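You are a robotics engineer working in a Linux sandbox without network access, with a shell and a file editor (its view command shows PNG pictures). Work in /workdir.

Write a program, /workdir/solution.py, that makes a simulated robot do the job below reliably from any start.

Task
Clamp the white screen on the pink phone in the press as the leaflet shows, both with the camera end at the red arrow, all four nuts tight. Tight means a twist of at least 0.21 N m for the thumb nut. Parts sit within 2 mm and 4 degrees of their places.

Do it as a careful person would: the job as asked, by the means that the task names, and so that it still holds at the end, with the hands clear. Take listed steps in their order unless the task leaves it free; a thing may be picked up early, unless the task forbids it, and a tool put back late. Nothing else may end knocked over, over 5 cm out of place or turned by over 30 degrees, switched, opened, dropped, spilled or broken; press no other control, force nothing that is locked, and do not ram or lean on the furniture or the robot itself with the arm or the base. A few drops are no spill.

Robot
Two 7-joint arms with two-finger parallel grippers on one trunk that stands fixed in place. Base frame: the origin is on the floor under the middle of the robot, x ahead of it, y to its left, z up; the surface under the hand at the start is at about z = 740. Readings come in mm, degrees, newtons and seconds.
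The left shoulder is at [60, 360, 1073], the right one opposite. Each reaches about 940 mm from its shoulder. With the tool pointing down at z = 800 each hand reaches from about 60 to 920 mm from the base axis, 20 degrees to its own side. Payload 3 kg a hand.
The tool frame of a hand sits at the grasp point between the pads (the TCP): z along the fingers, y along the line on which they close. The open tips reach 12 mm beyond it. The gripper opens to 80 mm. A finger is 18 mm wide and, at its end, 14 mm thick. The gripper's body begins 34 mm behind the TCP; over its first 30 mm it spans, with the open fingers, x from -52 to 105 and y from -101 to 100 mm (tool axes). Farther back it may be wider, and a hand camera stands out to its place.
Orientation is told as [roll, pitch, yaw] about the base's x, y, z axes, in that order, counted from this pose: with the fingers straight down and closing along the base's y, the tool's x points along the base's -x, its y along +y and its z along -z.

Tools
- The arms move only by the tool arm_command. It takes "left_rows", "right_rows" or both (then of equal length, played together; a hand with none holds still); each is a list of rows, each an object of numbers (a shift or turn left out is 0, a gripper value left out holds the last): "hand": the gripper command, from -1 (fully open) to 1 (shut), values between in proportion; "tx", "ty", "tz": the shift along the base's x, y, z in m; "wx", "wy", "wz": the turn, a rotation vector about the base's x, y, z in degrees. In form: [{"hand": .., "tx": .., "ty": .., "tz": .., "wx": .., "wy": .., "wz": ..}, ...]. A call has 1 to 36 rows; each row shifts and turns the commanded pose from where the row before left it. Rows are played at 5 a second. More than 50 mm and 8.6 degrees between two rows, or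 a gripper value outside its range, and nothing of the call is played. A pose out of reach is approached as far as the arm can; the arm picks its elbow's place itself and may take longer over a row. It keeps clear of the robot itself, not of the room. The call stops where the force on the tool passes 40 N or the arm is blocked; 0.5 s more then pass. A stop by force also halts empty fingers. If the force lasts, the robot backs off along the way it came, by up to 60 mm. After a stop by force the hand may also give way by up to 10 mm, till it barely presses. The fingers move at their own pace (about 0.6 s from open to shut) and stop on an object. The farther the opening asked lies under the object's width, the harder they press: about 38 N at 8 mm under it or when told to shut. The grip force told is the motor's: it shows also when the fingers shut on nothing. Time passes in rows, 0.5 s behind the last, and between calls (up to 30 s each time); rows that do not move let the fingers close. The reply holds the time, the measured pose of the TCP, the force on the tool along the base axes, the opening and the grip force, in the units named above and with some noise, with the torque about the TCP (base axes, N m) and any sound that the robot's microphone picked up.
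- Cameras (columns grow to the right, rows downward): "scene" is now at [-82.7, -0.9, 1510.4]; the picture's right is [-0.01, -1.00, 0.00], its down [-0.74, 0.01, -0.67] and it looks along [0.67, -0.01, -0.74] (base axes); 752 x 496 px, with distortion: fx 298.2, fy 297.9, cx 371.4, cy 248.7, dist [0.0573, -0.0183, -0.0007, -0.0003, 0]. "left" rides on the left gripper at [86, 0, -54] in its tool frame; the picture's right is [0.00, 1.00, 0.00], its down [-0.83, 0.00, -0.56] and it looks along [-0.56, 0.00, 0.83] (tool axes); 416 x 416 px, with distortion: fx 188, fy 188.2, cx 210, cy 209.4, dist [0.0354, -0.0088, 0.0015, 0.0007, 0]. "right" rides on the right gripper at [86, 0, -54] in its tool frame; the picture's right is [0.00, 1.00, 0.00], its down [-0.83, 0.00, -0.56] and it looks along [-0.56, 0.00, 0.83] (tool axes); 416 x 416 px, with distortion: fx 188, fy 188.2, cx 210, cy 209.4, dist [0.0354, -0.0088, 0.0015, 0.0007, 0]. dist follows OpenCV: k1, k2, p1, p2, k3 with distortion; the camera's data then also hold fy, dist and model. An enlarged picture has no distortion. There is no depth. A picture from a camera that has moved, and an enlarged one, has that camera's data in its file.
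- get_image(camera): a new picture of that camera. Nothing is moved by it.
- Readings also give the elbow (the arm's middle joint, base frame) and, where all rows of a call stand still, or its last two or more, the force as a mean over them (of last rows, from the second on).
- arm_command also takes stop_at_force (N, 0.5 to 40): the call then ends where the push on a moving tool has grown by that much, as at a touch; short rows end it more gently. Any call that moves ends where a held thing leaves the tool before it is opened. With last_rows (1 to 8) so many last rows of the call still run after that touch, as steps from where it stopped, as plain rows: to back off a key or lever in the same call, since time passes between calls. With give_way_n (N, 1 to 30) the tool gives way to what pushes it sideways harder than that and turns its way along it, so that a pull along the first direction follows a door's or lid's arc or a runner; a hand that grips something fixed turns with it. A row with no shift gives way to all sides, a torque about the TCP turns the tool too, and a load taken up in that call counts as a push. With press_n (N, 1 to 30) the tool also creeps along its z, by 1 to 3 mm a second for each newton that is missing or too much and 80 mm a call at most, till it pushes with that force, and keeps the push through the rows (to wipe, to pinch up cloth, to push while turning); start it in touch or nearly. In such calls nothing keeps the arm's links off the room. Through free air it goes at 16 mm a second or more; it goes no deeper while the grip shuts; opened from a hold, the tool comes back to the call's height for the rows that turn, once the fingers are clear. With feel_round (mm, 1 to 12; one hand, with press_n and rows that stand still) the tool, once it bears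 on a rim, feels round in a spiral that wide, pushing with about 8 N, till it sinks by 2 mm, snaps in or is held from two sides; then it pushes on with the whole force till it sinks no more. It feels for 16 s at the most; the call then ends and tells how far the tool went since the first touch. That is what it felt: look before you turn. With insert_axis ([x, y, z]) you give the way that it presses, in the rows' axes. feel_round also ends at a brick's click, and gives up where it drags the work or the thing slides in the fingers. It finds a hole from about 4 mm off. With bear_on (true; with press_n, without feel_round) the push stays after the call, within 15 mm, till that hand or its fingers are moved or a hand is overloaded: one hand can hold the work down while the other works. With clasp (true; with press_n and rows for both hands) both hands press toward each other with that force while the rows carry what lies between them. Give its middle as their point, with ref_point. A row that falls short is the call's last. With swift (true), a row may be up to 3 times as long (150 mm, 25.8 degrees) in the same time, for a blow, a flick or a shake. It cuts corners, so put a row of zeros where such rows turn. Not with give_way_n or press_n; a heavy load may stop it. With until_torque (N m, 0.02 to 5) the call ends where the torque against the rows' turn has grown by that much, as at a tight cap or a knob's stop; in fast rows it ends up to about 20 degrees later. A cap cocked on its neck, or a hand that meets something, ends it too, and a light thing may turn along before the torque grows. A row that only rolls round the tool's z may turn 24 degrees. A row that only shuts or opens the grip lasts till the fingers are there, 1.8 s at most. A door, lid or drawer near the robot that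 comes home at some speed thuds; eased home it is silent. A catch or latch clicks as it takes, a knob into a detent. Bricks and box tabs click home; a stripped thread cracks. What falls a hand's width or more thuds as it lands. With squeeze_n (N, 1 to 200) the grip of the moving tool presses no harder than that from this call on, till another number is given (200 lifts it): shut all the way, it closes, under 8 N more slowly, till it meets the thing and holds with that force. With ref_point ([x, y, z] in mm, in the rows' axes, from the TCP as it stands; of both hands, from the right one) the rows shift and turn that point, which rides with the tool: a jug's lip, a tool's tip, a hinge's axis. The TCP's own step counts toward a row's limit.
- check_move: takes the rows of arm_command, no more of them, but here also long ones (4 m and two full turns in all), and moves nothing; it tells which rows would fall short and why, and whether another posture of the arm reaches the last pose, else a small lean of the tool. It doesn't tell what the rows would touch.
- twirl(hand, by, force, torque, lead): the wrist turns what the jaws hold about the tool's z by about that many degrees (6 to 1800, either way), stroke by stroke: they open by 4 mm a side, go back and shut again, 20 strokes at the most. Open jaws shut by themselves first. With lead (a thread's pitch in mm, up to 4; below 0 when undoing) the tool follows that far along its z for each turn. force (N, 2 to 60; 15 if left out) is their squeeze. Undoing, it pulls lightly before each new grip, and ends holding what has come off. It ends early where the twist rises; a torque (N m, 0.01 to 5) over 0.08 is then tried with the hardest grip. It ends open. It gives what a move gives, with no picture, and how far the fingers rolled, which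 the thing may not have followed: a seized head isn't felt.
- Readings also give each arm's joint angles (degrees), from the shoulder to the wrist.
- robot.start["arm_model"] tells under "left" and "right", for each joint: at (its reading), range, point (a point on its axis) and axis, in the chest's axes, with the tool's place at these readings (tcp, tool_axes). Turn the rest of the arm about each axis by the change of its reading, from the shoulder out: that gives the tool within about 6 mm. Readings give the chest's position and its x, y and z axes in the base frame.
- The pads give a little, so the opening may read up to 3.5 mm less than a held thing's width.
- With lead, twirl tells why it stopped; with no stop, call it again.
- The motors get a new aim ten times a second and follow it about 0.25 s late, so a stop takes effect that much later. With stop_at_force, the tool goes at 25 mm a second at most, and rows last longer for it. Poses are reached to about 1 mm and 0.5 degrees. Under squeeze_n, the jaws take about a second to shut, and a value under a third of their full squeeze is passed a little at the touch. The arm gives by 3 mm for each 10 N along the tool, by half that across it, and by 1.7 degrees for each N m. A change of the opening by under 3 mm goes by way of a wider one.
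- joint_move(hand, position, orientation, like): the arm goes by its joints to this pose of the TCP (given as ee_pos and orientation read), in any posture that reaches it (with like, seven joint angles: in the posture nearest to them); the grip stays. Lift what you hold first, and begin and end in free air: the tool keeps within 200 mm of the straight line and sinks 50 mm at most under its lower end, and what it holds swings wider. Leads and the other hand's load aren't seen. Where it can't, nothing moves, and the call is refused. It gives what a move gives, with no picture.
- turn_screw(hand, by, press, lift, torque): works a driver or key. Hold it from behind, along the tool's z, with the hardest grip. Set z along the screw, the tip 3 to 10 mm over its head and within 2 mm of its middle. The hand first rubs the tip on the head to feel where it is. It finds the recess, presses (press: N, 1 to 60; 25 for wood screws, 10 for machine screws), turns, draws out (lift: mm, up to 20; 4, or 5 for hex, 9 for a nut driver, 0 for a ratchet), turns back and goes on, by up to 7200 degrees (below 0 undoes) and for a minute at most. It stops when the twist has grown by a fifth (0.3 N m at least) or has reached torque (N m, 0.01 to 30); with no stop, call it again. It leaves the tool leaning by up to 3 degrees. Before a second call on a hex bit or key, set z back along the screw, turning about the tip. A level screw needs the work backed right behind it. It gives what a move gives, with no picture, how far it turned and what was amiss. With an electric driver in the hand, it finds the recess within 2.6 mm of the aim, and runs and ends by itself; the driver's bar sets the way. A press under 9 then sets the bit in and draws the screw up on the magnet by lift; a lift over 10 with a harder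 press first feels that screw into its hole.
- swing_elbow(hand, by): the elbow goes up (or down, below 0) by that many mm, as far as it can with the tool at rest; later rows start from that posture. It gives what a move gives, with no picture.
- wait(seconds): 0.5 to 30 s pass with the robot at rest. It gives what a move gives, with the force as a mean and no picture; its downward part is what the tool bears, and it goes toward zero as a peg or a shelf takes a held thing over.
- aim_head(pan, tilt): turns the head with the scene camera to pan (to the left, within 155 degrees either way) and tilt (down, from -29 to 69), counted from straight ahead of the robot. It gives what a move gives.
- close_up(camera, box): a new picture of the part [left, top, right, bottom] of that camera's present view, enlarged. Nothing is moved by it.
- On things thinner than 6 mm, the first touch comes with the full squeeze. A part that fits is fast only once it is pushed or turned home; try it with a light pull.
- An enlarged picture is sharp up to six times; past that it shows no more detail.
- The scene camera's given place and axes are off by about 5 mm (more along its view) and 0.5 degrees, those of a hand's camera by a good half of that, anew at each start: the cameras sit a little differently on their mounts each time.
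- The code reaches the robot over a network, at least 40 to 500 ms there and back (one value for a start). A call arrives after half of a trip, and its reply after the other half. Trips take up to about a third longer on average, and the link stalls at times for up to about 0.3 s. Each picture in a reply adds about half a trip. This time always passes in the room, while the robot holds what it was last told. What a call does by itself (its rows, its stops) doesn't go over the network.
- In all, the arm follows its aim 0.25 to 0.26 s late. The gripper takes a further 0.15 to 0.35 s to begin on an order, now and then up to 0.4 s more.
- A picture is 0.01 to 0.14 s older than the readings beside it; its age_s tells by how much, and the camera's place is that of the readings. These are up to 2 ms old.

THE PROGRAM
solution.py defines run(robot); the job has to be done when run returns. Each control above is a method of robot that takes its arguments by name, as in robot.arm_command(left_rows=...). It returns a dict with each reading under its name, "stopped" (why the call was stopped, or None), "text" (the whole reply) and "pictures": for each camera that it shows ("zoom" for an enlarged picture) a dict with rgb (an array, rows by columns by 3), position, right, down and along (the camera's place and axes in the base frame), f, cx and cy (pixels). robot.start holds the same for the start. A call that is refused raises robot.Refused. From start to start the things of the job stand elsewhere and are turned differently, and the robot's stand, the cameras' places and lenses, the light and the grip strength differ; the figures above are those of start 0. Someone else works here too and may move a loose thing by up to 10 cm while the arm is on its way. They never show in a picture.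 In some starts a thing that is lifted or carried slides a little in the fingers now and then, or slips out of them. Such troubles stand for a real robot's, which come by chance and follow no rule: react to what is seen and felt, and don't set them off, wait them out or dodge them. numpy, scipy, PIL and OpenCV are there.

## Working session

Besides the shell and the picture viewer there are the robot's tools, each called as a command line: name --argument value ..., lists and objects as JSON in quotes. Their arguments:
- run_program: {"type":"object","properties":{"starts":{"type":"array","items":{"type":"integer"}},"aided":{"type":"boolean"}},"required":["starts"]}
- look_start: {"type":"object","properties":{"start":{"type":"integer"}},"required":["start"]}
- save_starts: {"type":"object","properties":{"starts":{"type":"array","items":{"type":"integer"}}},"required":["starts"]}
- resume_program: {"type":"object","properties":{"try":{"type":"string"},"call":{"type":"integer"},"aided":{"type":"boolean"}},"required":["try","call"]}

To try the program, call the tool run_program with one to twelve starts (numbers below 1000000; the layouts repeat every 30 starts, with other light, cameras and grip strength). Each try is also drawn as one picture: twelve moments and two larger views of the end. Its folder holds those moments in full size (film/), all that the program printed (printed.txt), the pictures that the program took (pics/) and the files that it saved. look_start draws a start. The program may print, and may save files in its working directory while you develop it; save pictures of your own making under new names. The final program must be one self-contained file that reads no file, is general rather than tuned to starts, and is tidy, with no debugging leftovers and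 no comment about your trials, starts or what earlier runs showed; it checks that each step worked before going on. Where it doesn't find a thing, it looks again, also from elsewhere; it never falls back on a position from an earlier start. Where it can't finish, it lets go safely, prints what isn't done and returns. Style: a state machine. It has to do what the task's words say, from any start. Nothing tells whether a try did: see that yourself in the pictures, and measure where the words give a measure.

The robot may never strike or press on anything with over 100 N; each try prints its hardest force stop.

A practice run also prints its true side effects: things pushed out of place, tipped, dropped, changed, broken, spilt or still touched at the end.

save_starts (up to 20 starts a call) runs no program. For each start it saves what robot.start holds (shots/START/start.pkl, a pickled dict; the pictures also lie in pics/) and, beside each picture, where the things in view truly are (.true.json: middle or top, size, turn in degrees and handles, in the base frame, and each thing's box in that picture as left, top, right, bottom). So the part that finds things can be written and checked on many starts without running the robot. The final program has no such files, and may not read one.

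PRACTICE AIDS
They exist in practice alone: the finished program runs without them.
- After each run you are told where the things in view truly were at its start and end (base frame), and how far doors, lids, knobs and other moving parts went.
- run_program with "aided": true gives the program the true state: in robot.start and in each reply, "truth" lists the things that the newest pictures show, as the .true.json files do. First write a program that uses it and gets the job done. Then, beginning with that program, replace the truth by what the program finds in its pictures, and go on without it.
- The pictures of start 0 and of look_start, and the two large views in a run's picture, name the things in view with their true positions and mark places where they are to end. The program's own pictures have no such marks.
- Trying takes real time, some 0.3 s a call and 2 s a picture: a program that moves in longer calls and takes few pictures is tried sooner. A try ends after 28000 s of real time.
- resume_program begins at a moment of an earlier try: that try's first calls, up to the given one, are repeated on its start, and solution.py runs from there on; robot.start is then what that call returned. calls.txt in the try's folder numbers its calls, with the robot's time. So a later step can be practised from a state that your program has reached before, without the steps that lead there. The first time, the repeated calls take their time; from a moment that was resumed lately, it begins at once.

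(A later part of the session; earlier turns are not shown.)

```bash
cd /workdir/dev; cat p2_vision.py
```

```text
# --------------------------------------------------------------------------- pictures

class View:
    """One picture with the pose of its camera and whatever hides part of it."""

    def __init__(self, picture, pose=None, hidden_by=(), grey=None):
        axes = np.array([picture["right"], picture["down"], picture["along"]], float).T
        self.pose = pose or Pose(picture["position"], Rotation.from_matrix(axes).as_matrix())
        self.hidden_by = list(hidden_by)
        self.rgb = cv2.GaussianBlur(np.asarray(picture["rgb"], np.float32), (0, 0), 0.8)
        self.size = np.array(self.rgb.shape[1::-1])
        self.focal = np.array([picture["f"], picture.get("fy", picture["f"])], float)
        self.centre = np.array([picture["cx"], picture["cy"]], float)
        self.distortion = np.array(picture.get("dist", np.zeros(5)), float)
        self.grey = self.commonest_grey() if grey is None else grey

    def project(self, points, pose=None):
        local = (pose or self.pose).inverse() * points
        flat = local[..., :2] / np.maximum(local[..., 2:], 1.0)
        if self.distortion.any():
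            k1, k2, p1, p2 = self.distortion[:4]
            x, y = flat[..., 0], flat[..., 1]
            r2 = np.minimum(x * x + y * y, 3.0)
            gain = 1 + k1 * r2 + k2 * r2 * r2
            flat = np.stack([x * gain + 2 * p1 * x * y + p2 * (r2 + 2 * x * x),
                             y * gain + 2 * p2 * x * y + p1 * (r2 + 2 * y * y)], axis=-1)
        return self.centre + self.focal * flat

    def on_plane(self, pixel, z):
        matrix = np.array([[self.focal[0], 0, self.centre[0]], [0, self.focal[1], self.centre[1]], [0, 0, 1]])
        flat = cv2.undistortPoints(np.array([[pixel]], float), matrix, self.distortion)[0, 0]
        ray = self.pose.R @ np.append(flat, 1)
        return self.pose.p + ray * (z - self.pose.p[2]) / min(ray[2], -1e-3)

    def pixels_per_mm(self, point):
        return self.focal[0] / max(1.0, (point - self.pose.p) @ self.pose.R[:, 2])

    def inside(self, pixels, margin=2):
        return ((pixels > margin) & (pixels < self.size - 1 - margin)).all(axis=-1)

    def sees(self, points):
        free = self.inside(self.project(points))
        for solid in self.hidden_by:
            free &= solid.first_hit(self.pose.p, points, grown=1.0) > 1
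        return free

    def sample(self, pixels):
        where = [pixels[..., 1], pixels[..., 0]]
        return np.stack([map_coordinates(self.rgb[..., c], where, order=1, mode="nearest")
                         for c in range(3)], axis=-1)

    def colours(self, points):
        """The colours of those of the points that are in sight."""
        return self.sample(self.project(points[self.sees(points)]))

    def commonest_grey(self):
        """The colour of neutral grey in this picture, taken from the table and the press."""
        pixels = self.rgb[::4, ::4].reshape(-1, 3) + 1
        spread = np.ptp(pixels, axis=1) / pixels.max(axis=1)
        plain = pixels[(spread <= max(0.25, np.quantile(spread, 0.1))) & (pixels.min(axis=1) > 50)]
        return np.median(plain if len(plain) else pixels, axis=0)


def yellowness(rgb):
    return 0.4 * rgb[..., 0] + 0.6 * rgb[..., 1] - rgb[..., 2]


def patch(x_range, y_range, z, step=1.0):
    x, y = np.meshgrid(np.arange(x_range[0], x_range[1] + 1e-6, step),
                       np.arange(y_range[0], y_range[1] + 1e-6, step))
    return np.stack([x, y, np.full_like(x, z)], axis=-1).reshape(-1, 3).astype(float)


# --------------------------------------------------------------------------- fitting shapes

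class EdgeProbe:
    """Short lines across the edges of a shape, where a view would show them at a pose."""

    STEP = 0.5

    def __init__(self, view, shape, pose, reach_mm):
        self.view = view
        eye = pose.inverse() * view.pose.p
        sight = unit(eye - shape.points)
        facing_a, facing_b = ((sight * face).sum(axis=1) > 0.02 for face in (shape.face_a, shape.face_b))
        outward = unit(np.cross(shape.tangents, sight))
        outward *= np.where((outward * (shape.face_a + shape.face_b)).sum(axis=1) < 0, -1, 1)[:, None]
        usable = (facing_a ^ facing_b) if shape.yellow else (facing_a | facing_b)
        for solid in shape.solids:
            if shape.yellow:
                usable &= np.isinf(solid.first_hit(eye, shape.points + 0.4 * outward))
            else:
                usable &= solid.first_hit(eye, shape.points, grown=0.3) > 0.97
        usable &= view.sees(pose * shape.points)
        self.points = shape.points[usable]
        self.lengthwise = np.abs(shape.tangents[usable, 0]) > 0.7
        self.pixels = view.project(pose * self.points)
        along = unit(view.project(pose * (self.points + 0.2 * shape.tangents[usable])) - self.pixels)
        across = view.project(pose * (self.points + 0.2 * outward[usable])) - self.pixels
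        self.normals = unit(across - along * (across * along).sum(axis=1, keepdims=True))
        self.scale = view.pixels_per_mm(pose * shape.middle)
        self.half = int(max(2.0, reach_mm * self.scale) / self.STEP) + 1
        offsets = np.arange(-self.half - 2, self.half + 3) * self.STEP
        lines = self.pixels[:, None] + offsets[:, None] * self.normals[:, None]
        colour = np.mean([view.sample(lines + k * along[:, None]) for k in (-1.2, 0, 1.2)], axis=0)
        inner, outer = colour[:, :-4], colour[:, 4:]
        step = yellowness(inner - outer).clip(0) if shape.yellow else np.linalg.norm(inner - outer, axis=2)
        self.strength = step / (0.05 * (inner + outer).mean(axis=2) + 5)

    def shift(self, pose, camera=None):
        """How far, in pixels, each point lies along its line when the shape is at this pose."""
        return ((self.view.project(pose * self.points, camera) - self.pixels) * self.normals).sum(axis=1)

    def find(self):
        """Notes where each line crosses its best edge, and whether there is one."""
        offsets = np.arange(-self.half, self.half + 1)
        weighted = self.strength * np.exp(-0.7 * (offsets / self.half) ** 2)
        best = np.clip(weighted.argmax(axis=1), 1, 2 * self.half - 1)
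        before, peak, after = (self.strength[np.arange(len(best)), best + k] for k in (-1, 0, 1))
        fraction = np.clip(0.5 * (before - after) / np.minimum(before - 2 * peak + after, -1e-6), -1, 1)
        self.found = (best - self.half + fraction) * self.STEP
        self.good = (peak > 0.6) & (peak >= np.maximum(before, after) * 0.97)
        return self

    def errors(self, pose, camera=None):
        return ((self.shift(pose, camera) - self.found) / self.scale)[self.good]

    def agrees(self, pose):
        return self.good & (np.abs(self.shift(pose) - self.found) < max(0.45 * self.scale, 1.2))


def twisted(pose, pivot, twist):
    """The pose shifted by twist[:3] and turned by twist[3:] about the pivot."""
    rotation = turn(twist[3:])
    return Pose(pivot + twist[:3] + rotation @ (pose.p - pivot), rotation @ pose.R)


def freedoms(shift=(0, 0, 0), rotation=(0, 0, 0), axes=np.eye(3)):
    """The twists by which a pose may be wrong: so many mm along, and degrees about, three axes."""
    rows = [np.append(axes[:, i] * size, np.zeros(3)) for i, size in enumerate(shift) if size]
    rows += [np.append(np.zeros(3), axes[:, i] * size) for i, size in enumerate(rotation) if size]
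    return np.array(rows)


def search_pose(views, shape, pose, free):
    """The pose within three freedoms at which the shape's edges lie on most edges in the views."""
    pivot = pose * shape.middle
    steps = np.linspace(-1, 1, 21)
    grid = np.array(list(itertools.product(steps, repeat=len(free))), np.float32)
    sizes = np.linalg.norm(free[:, :3], axis=1) + np.radians(np.linalg.norm(free[:, 3:], axis=1)) * shape.radius
    votes = -0.5 * (grid ** 2).sum(axis=1)
    for view in views:
        probe = EdgeProbe(view, shape, pose, sizes.sum())
        if not len(probe.points):
            continue
        slopes = np.array([probe.shift(twisted(pose, pivot, 0.1 * twist)) * 10 for twist in free], np.float32)
        slack = max(1, round(0.05 * sizes.max() * probe.scale / probe.STEP))
        support = maximum_filter1d(np.tanh(0.6 * probe.strength), 2 * slack + 1, axis=1)
        index = np.clip(np.rint(grid @ slopes / probe.STEP).astype(int) + probe.half, 0, 2 * probe.half)
        votes = votes + support[np.arange(len(support)), index].sum(axis=1)
    return twisted(pose, pivot, grid[votes.argmax()] @ free)


def refine_pose(views, shape, pose, free, reaches=(1.5, 0.8, 0.5)):
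    """The nearby pose that fits the edges best, and the share of the edges that agree with it."""
    start, pivot = pose, pose * shape.middle
    amounts = np.zeros(len(free))
    for reach in reaches:
        probes = [EdgeProbe(view, shape, pose, reach).find() for view in views]
        if sum(probe.good.sum() for probe in probes) < 10:
            return pose, 0.0

        def residuals(trial):
            moved = twisted(start, pivot, trial @ free)
            return np.concatenate([probe.errors(moved) for probe in probes] + [0.15 * trial])

        amounts = least_squares(residuals, amounts, loss="soft_l1", f_scale=0.15).x
        pose = twisted(start, pivot, amounts @ free)
    agreeing = np.concatenate([probe.agrees(pose) for probe in probes])
    lengthwise = np.concatenate([probe.lengthwise for probe in probes])
    shares = [(agreeing[group].sum() + agreeing.mean()) / (group.sum() + 1) for group in (lengthwise, ~lengthwise)]
    return pose, math.sqrt(shares[0] * shares[1])


def fit_pose(views, shape, pose, wide, fine=None):
    """Searches within the wide freedoms, then refines with the fine ones added."""
    pose = search_pose(views, shape, pose, wide)
    pose = search_pose(views, shape, pose, 0.25 * wide)
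    return refine_pose(views, shape, pose, wide if fine is None else np.vstack([wide, fine]))


def on_table(shift, yaw):
    return freedoms((shift, shift, 0), (0, 0, yaw))


# --------------------------------------------------------------------------- finding things

DEBUG=0
HALF_TURN = Pose.level(0, 0, 0, 180)


@dataclass(eq=False)
class Part:
    """A part of the kit at a pose, with the share of its edges that a picture confirmed."""
    name: str
    pose: Pose
    quality: float = 0.0

    @property
    def shape(self):
        return SHAPES[self.name]

    @property
    def middle(self):
        return self.pose * self.shape.middle

    def gap_to(self, other):
        return float(np.linalg.norm((self.middle - other.middle)[:2]))


def colour_classes(rgb, grey):
    """For each colour of the kit, which of these pixels have it."""
    balanced = rgb / grey + 0.02
    red, green, blue = np.moveaxis(balanced, -1, 0)
    most, least = balanced.max(axis=-1), balanced.min(axis=-1)
    return {
        "blue": (blue > 1.9 * red) & (blue > 1.2 * green) & (blue > 0.4),
        "red": (red > 1.7 * np.maximum(green, blue)) & (blue > 0.7 * green) & (red > 0.4),
        "pink": (red > 1.15 * green) & (blue > 1.05 * green) & (blue > 0.55 * red) & (red > 0.45),
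        "yellow": (blue < 0.58 * green) & (green > 0.62 * red) & (green < 1.1 * red) & (red > 0.3),
        "green": green > 1.25 * red,
        "dark": most < 0.62,
        "light": (least > 0.68) & (most < 1.3 * least),
    }


def colour_share(view, points, colour):
    """The share of the visible points that have this colour, or None if too few are in sight."""
    colours = view.colours(points)
    return float(colour_classes(colours, view.grey)[colour].mean()) if len(colours) > 0.3 * len(points) else None


def face_match(view, part):
    """How well the worst of the visible fields of a flat part's face has its colour."""
    top = part.shape.high[2]
    shares = [colour_share(view, part.pose * patch((x - half_x, x + half_x), (y - half_y, y + half_y), top), colour)
              for colour, half_x, half_y, x, y in FACES[part.name]]
    return min((share for share in shares if share is not None), default=0.0)


def find_figures(view, plane, reach, figures, yaws=range(-90, 90, 3)):
    """The likeliest poses of each figure (rectangles, fields) in a plane, near that plane's origin."""
    cell = 2.0
    count = int(reach / cell)
    axis = np.arange(-count, count + 1) * cell
    grid = np.stack(np.meshgrid(axis, axis, [0], indexing="ij"), axis=-1)[:, :, 0]
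    candidates = [[] for _ in figures]

    def mean_over(image, half_x, half_y, x, y):
        means = cv2.blur(image, (int(2 * half_y / cell) | 1, int(2 * half_x / cell) | 1))
        return np.roll(means, (-round(x / cell), -round(y / cell)), (0, 1))

    pixels = view.project(plane * grid).astype(np.float32)
    top = cv2.remap(view.rgb, pixels[..., 0], pixels[..., 1], cv2.INTER_LINEAR, borderMode=cv2.BORDER_REPLICATE)
    classes = colour_classes(top, view.grey)
    colours = {field[0] for _, fields in figures for field in fields}
    for yaw in yaws:
        def upright(image):
            matrix = cv2.getRotationMatrix2D((count, count), -yaw, 1)
            return cv2.warpAffine(image.astype(np.float32), matrix, top.shape[:2], borderMode=cv2.BORDER_REPLICATE)
        image, masks = upright(top), {colour: upright(classes[colour]) for colour in colours}
        level = cv2.transform(image, np.full((1, 3), 0.1)) + 12
        steps = [np.sqrt(cv2.transform(cv2.Sobel(image, -1, k, 1 - k, ksize=1) ** 2, np.ones((1, 3)))) / level
                 for k in (0, 1)]
        ends, flanks = (cv2.dilate(np.tanh(1.5 * np.maximum(0, steps[k] - steps[1 - k])),
                                   np.ones((3, 1) if k == 0 else (1, 3))) for k in (0, 1))
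        for found, (rectangles, fields) in zip(candidates, figures):
            cues = [mean_over(masks[colour], *field) for colour, *field in fields]
            for (half_x, half_y, x, y), sign in itertools.product(rectangles, (1, -1)):
                cues.append(mean_over(ends, 0, 0.85 * half_y, x + sign * half_x, y))
                cues.append(mean_over(flanks, 0.85 * half_x, 0, x, y + sign * half_y))
            score = np.exp(np.mean(np.log(np.maximum(cues, 0.002)), axis=0))
            peaks = np.argwhere((score == cv2.dilate(score, np.ones((9, 9)))) & (score > 0.3))
            found += [(score[i, j], plane * Pose.level(0, 0, 0, yaw) * Pose((axis[i], axis[j], 0)))
                      for i, j in peaks]
    results = []
    for found in candidates:
        kept = []
        for score, pose in sorted(found, key=lambda candidate: -candidate[0])[:400]:
            if len(kept) < 6 and all(pose.gap_to(other) > 16 for _, other in kept):
                kept.append((score, pose))
        results.append(kept)
    return results


def camera_end_sign(view, part):
    """+1 if the camera end of the phone or screen is at the pose's +x end, -1 if not, 0 if unclear."""
    z = part.shape.high[2]
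    scores = []
    for end in (part.pose, part.pose * HALF_TURN):
        if part.name == "phone":
            scores.append(colour_share(view, end * patch((34, 56), (-24, 24), z), "green"))
        else:
            bezel = view.colours(end * patch((53, 58), (-10, 10), z, 0.5)).mean(axis=1)
            scores.append(1 - np.quantile(bezel, 0.3) / np.quantile(bezel, 0.85) if len(bezel) > 200 else None)
    if None in scores or abs(scores[0] - scores[1]) < 0.06:
        return 0
    return 1 if scores[0] > scores[1] else -1


def find_slabs(view, centre, reach, names, wanted):
    """The flat parts whose undersides lie at about the centre's height, where wanted(place) holds."""
    figures = [([(62, SHAPES[name].high[1], 0, 0)], FACES[name]) for name in names]
    parts = []
    for name, found in zip(names, find_figures(view, Pose(centre + 6 * Z), reach, figures)):
        for score, pose in found:
            if wanted(pose.p) and score > 0.6 * found[0][0]:
                ends = [pose, pose * HALF_TURN] if name in ("phone", "screen") else [pose]
                fits = [Part(name, *fit_pose([view], SHAPES[name], end.at_height(centre[2]), on_table(7, 3)))
                        for end in ends]
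                part = max(fits, key=lambda fit: fit.quality + (len(fits) > 1 and camera_end_sign(view, fit)))
                print('   ',name,pose.p.round(),round(score,2),round(part.quality,2),round(face_match(view,part),2)) if DEBUG else 0
                if part.quality > 0.35 and face_match(view, part) > 0.4:
                    parts.append(Part(name, part.pose, (2 * score + part.quality) / 3))
    kept = []
    for part in sorted(parts, key=lambda part: -part.quality):
        if all(part.gap_to(other) > 18 for other in kept):
            kept.append(part)
    return kept


def find_press(view, centre, reach, empty_sockets):
    """The pose of the press, known by its sockets or the stops in them and by its red arrow, or None."""
    if empty_sockets:
        height = 0.0
        figure = ([(95, 65, 0, 0)] + [(10.25, 10.25, x, y) for x, y in empty_sockets],
                  [("yellow", 7, 7, x, y) for x, y in SOCKETS if (x, y) not in empty_sockets])
    else:
        height = STOP_TOP
        figure = ([], [("yellow", 7, 7, x * 1.03, y * 1.06) for x, y in SOCKETS])
    shape = press_shape(empty_sockets)
    yaws = range(0, 360 if 0 < len(empty_sockets) < len(SOCKETS) else 180, 3)
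    fits = []
    for _, pose in find_figures(view, Pose(centre + height * Z), reach, [figure], yaws)[0]:
        for turned in (pose, pose * HALF_TURN):
            turned, quality = fit_pose([view], shape, turned.at_height(centre[2]), on_table(8, 4))
            if quality > 0.4 and (colour_share(view, turned * patch((83, 87), (-3, 3), 0), "red") or 0) > 0.4:
                fits.append((quality, turned))
    return max(fits, key=lambda fit: fit[0], default=(0, None))[1]


def find_leaflet(view, press):
    """The pose of the leaflet behind the press, known by its ruled grid of drawings, or None."""
    rules = np.vstack([on_leaflet(np.linspace(-195, 195, 14), up) for up in LEAFLET_ROWS]
                      + [on_leaflet(across, np.linspace(105, 260, 8)) for across in LEAFLET_COLUMNS])
    drawings = np.vstack([on_leaflet(np.array([-152, -50, 50, 152]) + aside, up)
                          for up in (135, 222) for aside in (-15, 0, 15)]
                         + [on_leaflet(np.array([45, 10, -95, -130, -155]), 48)])
    grey = view.rgb.mean(axis=2)
    paper = cv2.morphologyEx(grey, cv2.MORPH_CLOSE, np.ones((5, 5)))
    line = np.minimum((paper - grey) / (paper + 5), 0.06) / 0.06

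    def contrast(read):
        lanes = np.quantile(read(paper, rules), 0.2, axis=1)
        return (lanes - read(grey, drawings).mean(axis=1)) / (lanes + 30)

    def best(around, reach, step, yaws, score):
        places = patch((-reach[0], reach[0]), (-reach[1], reach[1]), 0, step) + around
        scored = []
        for yaw in yaws:
            def read(image, points):
                pixels = view.project(points @ turn(Z * yaw).T + places[:, None]).astype(np.float32)
                return cv2.remap(image, pixels[..., 0], pixels[..., 1], cv2.INTER_LINEAR,
                                 borderMode=cv2.BORDER_REPLICATE)
            scores = score(read)
            scored.append((scores.max(), yaw, *places[scores.argmax()]))
        value, yaw, x, y, z = max(scored)
        return value, Pose.level(x, y, z, yaw)

    def ruled(read):
        return read(line, rules).mean(axis=1) + contrast(read)

    _, pose = best(press.p + (210, 0, -PRESS_THICKNESS), (150, 240), 10, np.arange(-27, 28, 3), contrast)
    _, pose = best(pose.p, (30, 16), 2, pose.yaw + np.arange(-8, 8.1, 1), ruled)
    value, pose = best(pose.p, (3, 3), 0.5, pose.yaw + np.arange(-1, 1.1, 0.25), ruled)
    return pose if value > 0.8 else None


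# The faces that a small part can rest on, as turns from upright.
RESTING_TURNS = {
    "corner stop": [(0, 0, 0), (90, 0, 0), (-90, 0, 0), (0, 90, 0), (0, -90, 0), (180, 0, 0)],
    "thumb nut": [(0, 0, 0), (90, 0, 0)],
}


def resting_pose(name, rotation, x, y, z, yaw):
    """The pose of a part that rests on a surface, with its middle over (x, y)."""
    shape = SHAPES[name]
    matrix = turn(Z * yaw) @ turn(rotation)
    drop = 0 if not any(rotation) else (shape.corners @ matrix.T)[:, 2].min()
    return Pose(np.array([x, y, z - drop]) - (matrix @ shape.middle) * (1, 1, 0), matrix)


def silhouette(view, shape, pose, origin, size):
    mask = np.zeros(size[::-1], np.uint8)
    for solid in shape.solids:
        hull = cv2.convexHull(np.rint((view.project(pose * solid.corners) - origin) * 16).astype(np.int32))
        cv2.fillConvexPoly(mask, hull, 1, shift=4)
    return mask


def match_small_part(view, mask, pixel, z, fallen):
    """The stop or nut whose silhouette explains the yellow round this pixel best."""
    place = view.on_plane(pixel, z + 12)
    scale = view.pixels_per_mm(place)
    half, slack = int(30 * scale) + 4, int(16 * scale)
    padded = cv2.copyMakeBorder(mask, *[half + slack] * 4, cv2.BORDER_CONSTANT).astype(np.float32)
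    column, row = np.rint(pixel).astype(int)
    window = padded[row:row + 2 * (half + slack) + 1, column:column + 2 * (half + slack) + 1]
    rim = np.ones((2 * max(1, round(2 * scale)) + 1,) * 2, np.uint8)
    matches = []
    for name, rotations in RESTING_TURNS.items():
        for rotation in rotations if fallen else rotations[:1]:
            span = 360 if name == "corner stop" else 180 if any(rotation) else 30
            for yaw in range(0, span, 15):
                pose = resting_pose(name, rotation, place[0], place[1], z, yaw)
                body = silhouette(view, SHAPES[name], pose, (column - half, row - half), (2 * half + 1,) * 2)
                ring = cv2.dilate(body, rim) - body
                template = (body / max(1, body.sum()) - 0.4 * ring / max(1, ring.sum())).astype(np.float32)
                _, score, _, offset = cv2.minMaxLoc(cv2.matchTemplate(window, template, cv2.TM_CCORR))
                shift = view.on_plane(np.add(pixel, offset) - slack, z + 12) - place
                matches.append((score, len(matches), name, pose.moved(shift)))
    parts = []
    for score, _, name, pose in sorted(matches, reverse=True)[:8]:
        if score > 0.65:
            pose, quality = refine_pose([view], SHAPES[name], pose, on_table(4, 15), (2.5, 1.5, 0.8, 0.5))
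            parts.append(Part(name, pose, quality))
    return max(parts, key=lambda part: part.quality, default=None)


def find_small_parts(view, z, wanted, known=(), fallen=False):
    """The stops and nuts in a view, other than the known ones, where wanted(place) holds."""
    def cover(part):
        margin = 2 * round(1 + 2 * view.pixels_per_mm(part.middle)) + 1
        return cv2.dilate(silhouette(view, part.shape, part.pose, (0, 0), tuple(view.size)), np.ones((margin, margin)))

    mask = colour_classes(view.rgb, view.grey)["yellow"].astype(np.uint8)
    unexplained = mask.copy()
    for part in known:
        unexplained[cover(part) > 0] = 0
    parts = []
    for _ in range(40):
        filled = cv2.morphologyEx(unexplained, cv2.MORPH_CLOSE, np.ones((3, 3), np.uint8))
        count, labels, stats, centres = cv2.connectedComponentsWithStats(filled)
        blobs = []
        for i in range(1, count):
            place = view.on_plane(centres[i], z + 12)
            area = stats[i, cv2.CC_STAT_AREA] / view.pixels_per_mm(place) ** 2
            if 220 < area < 7000 and wanted(place):
                blobs.append((area, i))
        if not blobs:
            break
        area, i = min(blobs)
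        blob = (labels == i).astype(np.uint8)
        pixel = centres[i] if area < 1100 else cv2.minMaxLoc(cv2.distanceTransform(blob, cv2.DIST_L2, 3))[3]
        part = match_small_part(view, mask, np.array(pixel, float), z, fallen)
        if part and part.quality > 0.45 and all(part.gap_to(other) > 15 for other in [*parts, *known]):
            parts.append(part)
            blob = cover(part)
        unexplained[blob > 0] = 0
    return parts


def measure_part(views, part, heights, doubt):
    """A part that lies within so many mm of its supposed pose, measured from close by."""
    pose, quality = fit_pose(views, part.shape, part.pose, on_table(doubt, min(3 * doubt, 150 * doubt / part.shape.radius / 3)),
                             freedoms((0, 0, 1)))
    rests = [z for z in heights if abs(z - pose.p[2]) < 1.5 and pose.tilt < 1]
    if rests:
        pose, quality = refine_pose(views, part.shape, pose.at_height(rests[0]), on_table(1, 1))
    return Part(part.name, pose, quality)


def locate_part(views, name, place, heights, press_z, known, wanted):
    """A part of this name, other than the known ones, from two close views of a place; or None."""
    shape = SHAPES[name]
    guesses = []
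    for view in views:
        for z in [*heights, press_z + 12, press_z + 28]:
            if name in SMALL_PARTS:
                small = [part for part in known if part.name in SMALL_PARTS]
                guesses += [part.pose for part in find_small_parts(view, z, wanted, small, True) if part.name == name]
            else:
                figure = ([(62, shape.high[1], 0, 0)], FACES[name])
                plane = Pose((place[0], place[1], z + shape.high[2]))
                guesses += [pose * Pose(-Z * shape.high[2]) for _, pose in find_figures(view, plane, 190, [figure])[0][:2]]
    if name in ("phone", "screen"):
        guesses += [pose * HALF_TURN for pose in guesses]
    parts = []
    for pose in guesses:
        part = Part(name, *refine_pose(views, shape, pose, freedoms((8, 8, 8), (8, 8, 8)), (8, 5, 3, 1.5, 0.8, 0.5)))
        if (part.quality > 0.55 and all(part.gap_to(other) > 15 for other in known if other.name == name)
                and (name in SMALL_PARTS or max(face_match(view, part) for view in views) > 0.5)):
            parts.append(part)
    return max(parts, key=lambda part: part.quality, default=None)


def measure_in_hand(view, shape, tool, held):
    """A held part's pose in the tool's frame: it may have slid along the pads or turned between them."""
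    fine = freedoms((0, 0.5, 0), (0.5, 0, 0.7), tool.R)
    fits = [fit_pose([view], shape, (tool * held).moved(-Z * drop), freedoms((slide, 0, depth), (0, pitch, 0), tool.R), fine)
            for drop, slide, depth, pitch in ((0, 4, 2.5, 5), (5, 6, 6, 15))]
    pose, quality = fits[fits[1][1] > fits[0][1] + 0.03]
    return tool.inverse() * pose, quality
```

```bash
cd /workdir/dev; cat p3_arm.py
```

```text
# --------------------------------------------------------------------------- the arms

class Setback(Exception):
    """A step did not work out, and the work has to be looked at afresh."""


def tool_pose(x, y, z, yaw, lean=(0, 0, 0)):
    """The tool pointing down, turned by yaw and then leant by a rotation vector."""
    return Pose((x, y, z), turn(lean) @ turn(Z * yaw) @ TOOL_DOWN)


def yaw_and_lean(tool):
    lean = unit(np.cross(-Z, tool.R[:, 2])) * angle_between(-Z, tool.R[:, 2])
    return Pose(R=turn(-lean) @ tool.R @ TOOL_DOWN).yaw, lean


class Link:
    """The robot, with its newest readings."""

    def __init__(self, robot):
        self.robot = robot
        self.readings = dict(robot.start)

    def call(self, control, **arguments):
        try:
            reply = getattr(self.robot, control)(**arguments)
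        except self.robot.Refused as refusal:
            raise Setback(f"{control} was refused: {refusal}") from refusal
        self.readings.update(reply)
        return reply

    def close_up(self, camera, lens, points):
        """An enlarged picture of that part of a camera's view which holds these points."""
        pixels = lens.project(points)
        low, high = pixels.min(axis=0), pixels.max(axis=0)
        half = lens.size / 2 * np.clip(((high - low) / lens.size).max(), 0.17, 0.995)
        middle = np.clip((low + high) / 2, half, lens.size - half)
        box = [int(value) for value in (*(middle - half), *(middle + half))]
        return self.call("close_up", camera=camera, box=box)["pictures"]["zoom"]


class SceneCamera:
    """The camera in the head."""

    AIMS = (None, (0, 48), (-12, 56), (12, 42))

    def __init__(self, link):
        self.link = link
        self.lens = View(link.robot.start["pictures"]["scene"])
        self.correction = Pose()

    def views_of(self, points):
        """Views of these points: with the head as it is, then turned other ways."""
        for aim in self.AIMS:
            if aim:
                self.link.call("aim_head", pan=aim[0], tilt=aim[1])
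                self.lens = View(self.link.call("get_image", camera="scene")["pictures"]["scene"])
            view = View(self.link.close_up("scene", self.lens, points))
            view.pose = view.pose * self.correction
            yield view

    def correct(self, seen, true):
        """Takes out the camera's error, given where it saw a thing and where that truly is."""
        camera = self.lens.pose
        self.correction = camera.inverse() * true * seen.inverse() * camera * self.correction


class Arm:
    """One arm with its gripper and its camera."""

    STILL = {"tx": 0.0}
    TURN_STEP = 8.0
    REACH = 795.0
    WRIST_RANGE = (-192.0, 102.0)
    EASY_JOINTS = [9.0, 3.0, 5.0, 125.0, 0.0, 51.0, 15.0]

    def __init__(self, link, name):
        self.link, self.name = link, name
        self.side = 1 if name == "left" else -1
        self.shoulder = np.array([60.0, 360.0 * self.side])
        self.lens = View(link.robot.start["pictures"][name])
        self.mount = MOUNT
        self.grey = None
        self.parked = False

    def reading(self, what):
        return self.link.readings[f"{self.name}_{what}"]

    @property
    def pose(self):
        rotation = Rotation.from_euler("xyz", self.reading("orientation"), degrees=True)
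        return Pose(self.reading("ee_pos"), rotation.as_matrix() @ TOOL_DOWN)

    @property
    def opening(self):
        return self.reading("width")

    def bearing(self, tool):
        offset = tool.p[:2] - self.shoulder
        return math.degrees(math.atan2(offset[1], offset[0]))

    def wrist_angle(self, tool):
        """About what the last joint reads with the tool at this pose."""
        return wrap(self.side * (yaw_and_lean(tool)[0] - self.bearing(tool)) + 45) - 45

    def stretch(self, tool):
        return float(np.linalg.norm((tool * (0, 0, -200))[:2] - self.shoulder))

    def reaches(self, tool):
        low, high = self.WRIST_RANGE
        return low < self.wrist_angle(tool) < high and 250 < self.stretch(tool) < self.REACH

    def within_reach(self, tool):
        """The pose, drawn towards the shoulder if it is too far out."""
        shortfall = max(0.0, self.stretch(tool) - self.REACH + 15)
        return tool.moved(shortfall * unit(np.append(self.shoulder - tool.p[:2], 0)))

    def rows_between(self, start, goal, step):
        """A straight line that begins and ends gently, turning the way round that the wrist can follow."""
        yaws = [self.bearing(tool) + self.side * self.wrist_angle(tool) for tool in (start, goal)]
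        leans = [yaw_and_lean(tool)[1] for tool in (start, goal)]
        angle = abs(yaws[1] - yaws[0]) + np.linalg.norm(leans[1] - leans[0])
        count = max(1, math.ceil(np.linalg.norm(goal.p - start.p) / step), math.ceil(angle / self.TURN_STEP))
        paces = np.ones(count) if count < 3 else np.array([1, 2, *[3] * (count - 2), 2, 1])
        way = [tool_pose(*(start.p + s * (goal.p - start.p)), yaws[0] + s * (yaws[1] - yaws[0]),
                         leans[0] + s * (leans[1] - leans[0])) for s in [0, *np.cumsum(paces) / paces.sum()]]
        return [dict(zip(("tx", "ty", "tz", "wx", "wy", "wz"),
                         map(float, (*(b.p - a.p) / 1000, *a.rotation_to(b)))))
                for a, b in zip(way, way[1:])]

    def play(self, rows, **options):
        """Plays the rows; tells why they were stopped, or None."""
        self.parked = False
        for first in range(0, len(rows), 36):
            reply = self.link.call("arm_command", **{f"{self.name}_rows": rows[first:first + 36]}, **options)
            if reply["stopped"]:
                return reply["stopped"]
        return None

    def move(self, *goals, step=40.0, **options):
        poses = [self.pose, *goals]
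        rows = [row for a, b in zip(poses, poses[1:]) for row in self.rows_between(a, b, step)]
        return self.play(rows + [self.STILL], **options)

    def travel(self, goal, height, step=40.0):
        """Goes to the goal by way of a safe height."""
        way = [pose.at_height(height) for pose in (self.pose, goal) if pose.p[2] < height - 3]
        stopped = self.move(*way, goal, step=step)
        if stopped or np.linalg.norm(self.pose.p - goal.p) > 8 or np.linalg.norm(self.pose.rotation_to(goal)) > 4:
            raise Setback(f"the {self.name} hand did not get where it was sent ({stopped})")

    def lower(self, goal, guarded=20.0):
        """Goes down to the goal, feeling for a touch on the last stretch; tells why it stopped short."""
        if self.pose.p[2] > goal.p[2] + guarded + 5:
            stopped = self.move(goal.moved(Z * guarded), step=20.0)
            if stopped:
                return stopped
        return self.move(goal, step=5.0, stop_at_force=7)

    def rise(self, height, step=15.0):
        """Goes straight up."""
        if self.pose.p[2] < height - 1:
            stopped = self.move(self.pose.at_height(height), step=step)
            if stopped:
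                raise Setback(f"the {self.name} hand was stopped on its way up ({stopped})")

    def set_opening(self, opening):
        self.play([{"hand": float(np.clip(1 - opening / 40, -1, 1))}] + [self.STILL] * 2)

    def feel_into(self, force, reach):
        """Presses down, feeling round for the way in."""
        self.play([self.STILL] * 10, press_n=force, feel_round=reach, insert_axis=[0, 0, -1])

    def twirl(self, by, lead, torque):
        self.parked = False
        return self.link.call("twirl", hand=self.name, by=by, lead=lead, torque=torque)

    def park(self):
        """Goes aside, out of the other arm's way and out of the scene camera's sight of the work."""
        if not self.parked:
            rest = tool_pose(450, 460 * self.side, 1020, 0)
            self.travel(rest, 960)
            self.link.call("joint_move", hand=self.name, position=rest.p.tolist(), orientation=[0, 0, 0],
                           like=self.EASY_JOINTS)
            self.parked = True

    def look(self, points, hidden_by=()):
        """A view of these points from the hand's camera."""
        self.lens.pose = self.pose * self.mount
        picture = self.link.close_up(self.name, self.lens, points)
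        own = gripper_at(self.pose, self.opening, with_camera=False)
        return View(picture, self.pose * self.mount, own + list(hidden_by), self.grey)


def box_round(pose, shape, margin):
    """The corners of a box that holds a shape with a margin round it."""
    spare = np.array([margin, margin, 1.0])
    return pose * np.array(list(itertools.product(*zip(shape.low - spare, shape.high + spare))))


def square_round(pose, half_x, half_y, margin=0.0):
    return pose * np.array([(x, y, 0) for x, y in rectangle(half_x + margin, half_y + margin)])


# Yaw, pitch, height and forward offset of the tool over the press.
CALIBRATION_SIGHTS = ((0, 0, 115, 44), (0, 22, 105, 86), (-60, -14, 125, 13), (-140, 0, 115, 44))


def calibrate_camera(arm, press):
    """Finds how the hand's camera sits on its mount, from several sights of the empty press.

    Returns the pose of the press, which is measured along with it.
    """
    shape = press_shape(SOCKETS, outline=False)
    views, tools = [], []
    for yaw, pitch, height, offset in CALIBRATION_SIGHTS:
        facing = Pose.level(*press.p, yaw * arm.side)
        tool = arm.within_reach(facing * tool_pose(offset, 0, height, 0, Y * pitch))
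        arm.travel(tool, press.p[2] + 115)
        views.append(arm.look(square_round(press, 75, 42, margin=8 if views else 18)))
        tools.append(arm.pose)
        if len(views) == 1:
            press, _ = fit_pose(views, shape, press, on_table(18, 4))
    seen = [fit_pose([view], shape, press, on_table(10, 2), freedoms((0, 0, 4), (1, 1, 0)))[0] for view in views]
    probes = [EdgeProbe(view, shape, pose, 0.8).find() for view, pose in zip(views, seen)]

    def unpack(values):
        return MOUNT * Pose(values[:3], turn(values[3:6])), press.moved(values[6:9], Z * values[9])

    def residuals(values):
        mount, pose = unpack(values)
        errors = [probe.errors(pose, tool * mount) for probe, tool in zip(probes, tools)]
        return np.concatenate(errors + [values[:6] * (0.05, 0.05, 0.05, 0.3, 0.3, 0.3)])

    values = np.zeros(10)
    for scale in (1.0, 0.2, 0.15):
        values = least_squares(residuals, values, loss="soft_l1", f_scale=scale).x
        mount, pose = unpack(values)
        for view, tool in zip(views, tools):
            view.pose = tool * mount
        probes = [EdgeProbe(view, shape, pose, 0.8).find() for view in views]
    errors = np.abs(residuals(values))
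    print('calib', arm.name, values.round(2), pose.p.round(2), round(pose.yaw, 2), len(errors), np.median(errors).round(3))
    if len(errors) < 200 or np.median(errors) > 0.3:
        raise Setback(f"the {arm.name} camera could not be calibrated on the press")
    arm.mount, arm.grey = mount, np.median([view.grey for view in views], axis=0)
    return pose
```

```bash
cd /workdir/dev; sed -n 1,380p p4_job.py
```

```text
# --------------------------------------------------------------------------- the bench

@dataclass(eq=False)
class Seat:
    """Where a part belongs, in the frame of the press, and the height of the rim it goes in by."""
    name: str
    pose: Pose
    rim: float


def leaflet_steps():
    """The seats of each step of the leaflet, in order."""
    steps = [[Seat("corner stop", Pose.level(x, y, -SOCKET_DEPTH, 90 * i), 0.0) for i, (x, y) in enumerate(SOCKETS)]]
    z = 0.0
    for name in LAYERS:
        steps.append([Seat(name, Pose((0, 0, z)), STOP_TOP)])
        z += SHAPES[name].high[2]
    steps.append([Seat("clamp bar", Pose.level(x, 0, z, 90), POST_HEIGHT) for x, y in POSTS if y > 0])
    z += SHAPES["clamp bar"].high[2]
    steps.append([Seat("thumb nut", Pose((x, y, z)), POST_HEIGHT) for x, y in POSTS])
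    return steps


def likenesses(name):
    """The turns after which a part fits its seat just the same."""
    step = {"corner stop": 360, "phone": 360, "screen": 360, "thumb nut": 30}.get(name, 180)
    return [Pose.level(0, 0, 0, yaw) for yaw in range(0, 360, step)]


class Bench:
    """What is known of the things on the table."""

    def __init__(self):
        self.steps = leaflet_steps()
        self.press = None
        self.leaflet = None
        self.loose = []
        self.homes = []
        self.filled = {}

    @property
    def table_z(self):
        return self.press.p[2] - PRESS_THICKNESS

    @property
    def safe_z(self):
        """A height of the TCP at which whatever it holds passes over everything."""
        return self.press.p[2] + POST_HEIGHT + 54

    @property
    def support_heights(self):
        return self.table_z + np.array([RISER_HEIGHT, 0, BOARD_THICKNESS])

    def open_seats(self):
        """The empty seats of the first step that is not done."""
        empty = ([seat for seat in step if seat not in self.filled] for step in self.steps)
        return next((seats for seats in empty if seats), [])

    def empty_sockets(self):
        return [socket for socket, seat in zip(SOCKETS, self.steps[0]) if seat not in self.filled]

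    def missing(self, name):
        return sum(seat.name == name and seat not in self.filled for step in self.steps for seat in step)

    def fitted(self):
        return [Part(seat.name, self.press * pose) for seat, pose in self.filled.items()]

    def solids(self, without=None):
        """The posts and the parts."""
        parts = [part for part in self.fitted() + self.loose if part is not without]
        return [post.at(self.press) for post in POST_SOLIDS] + [s for part in parts for s in part.shape.at(part.pose)]

    def tray(self):
        """Room that is left to the tray, beyond the board that holds the bars."""
        homes = [home for home in self.homes if home.name in ("red pad", "pressure plate", "clamp bar")]
        if not homes:
            return []
        pose = homes[0].pose.at_height(self.table_z)
        outward = -np.sign((pose.inverse() * self.press.p)[0])
        return [prism(rectangle(150, 450, x=outward * 240), 0, TRAY_HEIGHT).at(pose)]

    def walls(self, without=None):
        """What the gripper has to keep well away from."""
        parts = [part for part in self.fitted() if part.name not in LAYERS]
        parts += [part for part in self.loose if part is not without]
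        return ([post.at(self.press) for post in POST_SOLIDS] + [LEAFLET.at(self.leaflet)] + self.tray()
                + [solid for part in parts for solid in part.shape.at(part.pose)])

    def floors(self):
        """What the fingertips may all but touch."""
        boards = [prism(rectangle(75, home.shape.high[1] + 22), 0, BOARD_THICKNESS).at(home.pose.at_height(self.table_z))
                  for home in self.homes if home.name not in SMALL_PARTS]
        layers = [solid for part in self.fitted() if part.name in LAYERS for solid in part.shape.at(part.pose)]
        table = prism(rectangle(2000, 2000), self.table_z - 500, self.table_z)
        return [table, PRESS_SLAB.at(self.press)] + boards + layers

    def may_hold_parts(self, place):
        """Whether a place is on the near side of the leaflet and not far from the press."""
        x, y, _ = self.leaflet.inverse() * place
        behind_leaflet = x > 0 and abs(y) < LEAFLET_SIZE[0] / 2 + 60
        return not behind_leaflet and np.linalg.norm((place - self.press.p)[:2]) < 480

    def rests(self, part):
        """Free places where a part can be put down: those where it or its like lay at first."""
        def kind(name):
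            return "small" if name in SMALL_PARTS else SHAPES[name].high[1]

        others = self.solids(without=part) + [PRESS_SLAB.at(self.press)]
        poses = [home.pose for home in self.homes if kind(home.name) == kind(part.name)]
        poses = [pose for pose in poses
                 if all(mine.clearance(other) > 12 for mine in part.shape.at(pose) for other in others)]
        yaws = range(0, 360, 45 if part.name == "corner stop" else 360 if part.name == "thumb nut" else 180)
        return [pose * Pose.level(0, 0, 0, yaw) for pose in poses for yaw in yaws]


# --------------------------------------------------------------------------- planning grips

@dataclass(frozen=True)
class Handle:
    """How a part is gripped.

    The pads close on its width, along one of the given directions in its own frame. The bite is how far
    the fingertips reach past its top; the first is the surest.
    """
    width: float
    directions: tuple
    bites: tuple
    pitches: tuple = (0, 10, -10, 20, -20)
    rolls: tuple = (0,)


HANDLES = {
    "corner stop": Handle(20.0, (0, 90, 180, 270), (14.0,), (0, 10, -10, 20, -20, 30, -30), (0, 10, -10)),
    "thumb nut": Handle(26.7, tuple(range(15, 360, 30)), (11.5,), (0, 10, -10, 20, -20, 30, -30)),
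    "clamp bar": Handle(20.0, (90, 270), (9.5, 7.0), rolls=(0, 8, -8, 15, -15)),
    **{name: Handle(58.0, (90, 270), (10.5, 7.5, 4.6, 2.6)) for name in LAYERS},
}
FINGER_PLAY = 5.0


def wide_opening(name):
    return HANDLES[name].width + 2 * FINGER_PLAY


def grips(name, pose):
    """The poses of the tool at which the fingers can shut on a part, each with what speaks against it."""
    handle, shape = HANDLES[name], SHAPES[name]
    upright_axis = np.abs(pose.R[2]).argmax()
    top = pose * shape.middle + Z * (shape.high - shape.low)[upright_axis] / 2
    for direction, pitch, roll, bite in itertools.product(handle.directions, handle.pitches, handle.rolls,
                                                          handle.bites):
        across = pose * Pose.level(0, 0, 0, direction)
        least_bite = bite - abs(across.R[2, 0]) * handle.width / 2
        if abs(across.R[2, 0]) < 0.5 and least_bite > 2:
            tool = tool_pose(*top, across.yaw - 90) * Pose(R=turn(Y * pitch) @ turn(X * roll))
            yield (handle.bites[0] - least_bite) / 2 + abs(roll) / 20, tool * Pose(Z * (bite - FINGER_TIP))


def as_held(name, loose):
    """A part's pose in the tool's frame once the pads have squared and centred it."""
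    normal = max((loose.R @ turn(Z * direction) @ X for direction in HANDLES[name].directions), key=lambda n: n[1])
    squared = unit(normal * (1, 1, 0))
    if name in LAYERS:
        rotation = Z * (90 - math.degrees(math.atan2(squared[1], squared[0])))
    else:
        rotation = unit(np.cross(normal, Y)) * angle_between(normal, Y)
    top = SHAPES[name].high[2]
    pivot = loose * (0, 0, max(top / 2, top - 7))
    return twisted(loose, pivot, np.append(-pivot[1] * Y, rotation))


def overhang(name, held):
    """How far the fingertips stand out under a part that is held so."""
    tips = np.vstack([finger.corners for finger in fingers(round(HANDLES[name].width))])
    return max(0.0, 0.3 - (held.inverse() * tips)[:, 2].min()) if name not in SMALL_PARTS else 0.0


def tool_for(name, held, goal):
    """The tool's pose that brings a held part as near to the goal as the fingertips allow."""
    return (goal * held.inverse()).moved(Z * overhang(name, held))


@dataclass
class Plan:
    """Which hand takes which part by which grip, for a seat or else to put it down for a better grip."""
    cost: float
    arm: Arm
    part: Part
    grip: Pose
    seat: Seat = None
    rest: Pose = None


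class Planner:
    """Weighs the ways of moving one kind of part by reach and by the room round the gripper."""

    LEAST_ROOM = 1.5

    def __init__(self, bench, arms, name, failures=()):
        self.bench, self.arms, self.name, self.failures = bench, arms, name, failures
        self.floors = bench.floors()
        self.walls = functools.cache(bench.walls)
        self.rooms = {}

    def room(self, tool, part):
        key = (part, *tool.p.round(1), *tool.R.round(2).flat)
        if key not in self.rooms:
            hand = gripper_at(tool, wide_opening(self.name))
            near = Solid(np.vstack([solid.corners for solid in hand]))

            def gap(solids):
                solids = [solid for solid in solids if near.clearance(solid) < 12]
                return min((mine.clearance(solid) for mine in hand for solid in solids), default=12.0)

            self.rooms[key] = gap(self.walls(part)) if gap(self.floors) > -0.5 else -1.0
        return self.rooms[key]

    def arm_cost(self, arm, tool):
        """What speaks against this pose for the arm, whatever stands round it."""
        if not arm.reaches(tool):
            return math.inf
        failed = sum(other is arm and tool.gap_to(pose) < 15 and np.linalg.norm(tool.rotation_to(pose)) < 8
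                     for other, pose in self.failures)
        return (angle_between(tool.R[:, 2], -Z) / 10 + ((arm.wrist_angle(tool) + 45) / 130) ** 4 + 2 * failed
                + max(0.0, arm.stretch(tool) - 745) / 20 + max(0.0, -arm.side * tool.p[1] - 120) / 50)

    def room_cost(self, tool, part):
        room = self.room(tool, part)
        return max(0.0, 9 - room) / 2 if room >= self.LEAST_ROOM else math.inf

    def pose_cost(self, arm, tool, part=None):
        return self.arm_cost(arm, tool) + self.room_cost(tool, part)

    def placing(self, arm, held, goals, part, limit=math.inf):
        """The cheapest of the goals for a part that is held so: its cost and the goal, or None."""
        tools = [tool_for(self.name, held, goal) for goal in goals]
        best = (limit, None)
        for cost, i in sorted((self.arm_cost(arm, tool), i) for i, tool in enumerate(tools)):
            if cost < best[0] and cost + self.room_cost(tools[i], part) < best[0]:
                best = (cost + self.room_cost(tools[i], part), goals[i])
        return best

    def seat_goals(self, seat):
        return [self.bench.press * seat.pose * likeness for likeness in likenesses(self.name)]

    def transfer(self, part, start, goals):
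        """The cheapest way to take a part from one pose to any of the goals."""
        options = [(doubt + self.arm_cost(arm, tool) + 0.7 * arm.parked, arm, tool)
                   for doubt, tool in grips(self.name, start) for arm in self.arms]
        best = Plan(math.inf, None, part, None)
        for cost, arm, tool in sorted(options, key=lambda option: option[0]):
            if cost < best.cost and cost + self.room_cost(tool, part) < best.cost:
                cost += self.room_cost(tool, part)
                held = as_held(self.name, tool.inverse() * start)
                onward, goal = self.placing(arm, held, goals, part, best.cost - cost)
                if goal:
                    best = Plan(cost + onward, arm, part, start.inverse() * tool, rest=goal)
        return best

    def direct(self, parts, seats):
        """The first move of the cheapest way of sharing the parts out to the seats, or None."""
        plans = [[dataclasses.replace(self.transfer(part, part.pose, self.seat_goals(seat)), seat=seat, rest=None)
                  for seat in seats] for part in parts]
        costs = np.minimum([[plan.cost for plan in row] for row in plans], 100.0)
        best = min((plans[i][j] for i, j in zip(*linear_sum_assignment(costs))), key=lambda plan: plan.cost)
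        return best if best.cost < math.inf else None

    def by_way_of_rest(self, parts, seats):
        """A move that puts a part down where another grip or the other hand can take it on, or None."""
        goals = [goal for seat in seats for goal in self.seat_goals(seat)]
        plans = []
        for part in parts:
            for rest in self.bench.rests(part):
                plan = self.transfer(part, part.pose, [rest])
                if plan.cost < math.inf:
                    plan.cost += self.transfer(part, rest, goals).cost
                    plans.append(plan)
        return min((plan for plan in plans if plan.cost < math.inf), key=lambda plan: plan.cost, default=None)


# --------------------------------------------------------------------------- the job

THREAD_PITCH = 1.25
NUT_LEAD_IN = 6.0
NUT_GRIP_HEIGHT = 14.5
CARRY_STEP = 25.0
SNUG_TORQUE = 0.08
TIGHT_TORQUE = 0.30


class State(enum.Enum):
    FIND_PRESS = enum.auto()
    CALIBRATE = enum.auto()
    FIND_LEAFLET = enum.auto()
    SURVEY = enum.auto()
    LOOK_NEARBY = enum.auto()
    SEARCH = enum.auto()
    CHOOSE = enum.auto()
    APPROACH = enum.auto()
    GRASP = enum.auto()
    CARRY = enum.auto()
    INSERT = enum.auto()
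    PUT_DOWN = enum.auto()
    RUN_NUT_DOWN = enum.auto()
    CHECK_SEAT = enum.auto()
    TIGHTEN = enum.auto()
    RECOVER = enum.auto()
    FINISH = enum.auto()
    END = enum.auto()


class Job:
    """The state machine: each state is the method of its name, and returns the next state."""

    MOST_SETBACKS = 5
    MOST_STATES = 500
    HANDLING = (State.APPROACH, State.GRASP, State.CARRY, State.INSERT, State.PUT_DOWN, State.CHECK_SEAT,
                State.RUN_NUT_DOWN)

    def __init__(self, robot):
        self.link = Link(robot)
        self.arms = [Arm(self.link, "left"), Arm(self.link, "right")]
        self.scene = SceneCamera(self.link)
        self.bench = Bench()
        self.plan = None
        self.held = None
        self.goal = None
        self.insertions = 0
        self.tight = set()
        self.failures = []
        self.ghosts = []
        self.setbacks = 0
        self.failed_in = None

    def run(self):
        state = State.FIND_PRESS
        for count in itertools.count():
            if state is State.END:
                return
            try:
                state = getattr(self, state.name.lower())()
            except Setback as setback:
                print(f"Setback in {state.name}: {setback}")
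                self.setbacks += 1
                self.failed_in = state
                state = State.END if state is State.FINISH else State.RECOVER
            if state is State.CHOOSE and count > self.MOST_STATES:
                state = State.FINISH

    # Looking over the bench

    def find_press(self):
        for arm in self.arms:
            arm.park()
        ahead = Pose((620, -30, ROUGH_TABLE_Z + PRESS_THICKNESS))
        for view in self.scene.views_of(square_round(ahead, 280, 340)):
            self.bench.press = find_press(view, ahead.p, 380, SOCKETS)
            if self.bench.press:
                return State.CALIBRATE
        raise Setback("the press is not in sight")

    def calibrate(self):
        bench, poses = self.bench, [self.bench.press]
        for arm in reversed(self.arms):
            self.take_turn(arm)
            poses.append(calibrate_camera(arm, poses[-1]))
        if poses[1].gap_to(poses[2]) > 1.5 or abs(poses[1].p[2] - poses[2].p[2]) > 2:
            raise Setback("the two hands do not see the press at one place")
        self.scene.correct(poses[0], poses[2])
        bench.press = poses[2].at_height((poses[1].p[2] + poses[2].p[2]) / 2)
        return State.FIND_LEAFLET

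    def find_leaflet(self):
        bench = self.bench
        for arm in self.arms:
            arm.park()
        for view in self.scene.views_of(bench.press.p + np.array([(80, 360, 0), (80, -360, 0), (330, 0, 270)])):
            bench.leaflet = find_leaflet(view, bench.press)
            if bench.leaflet:
                return State.SURVEY
```

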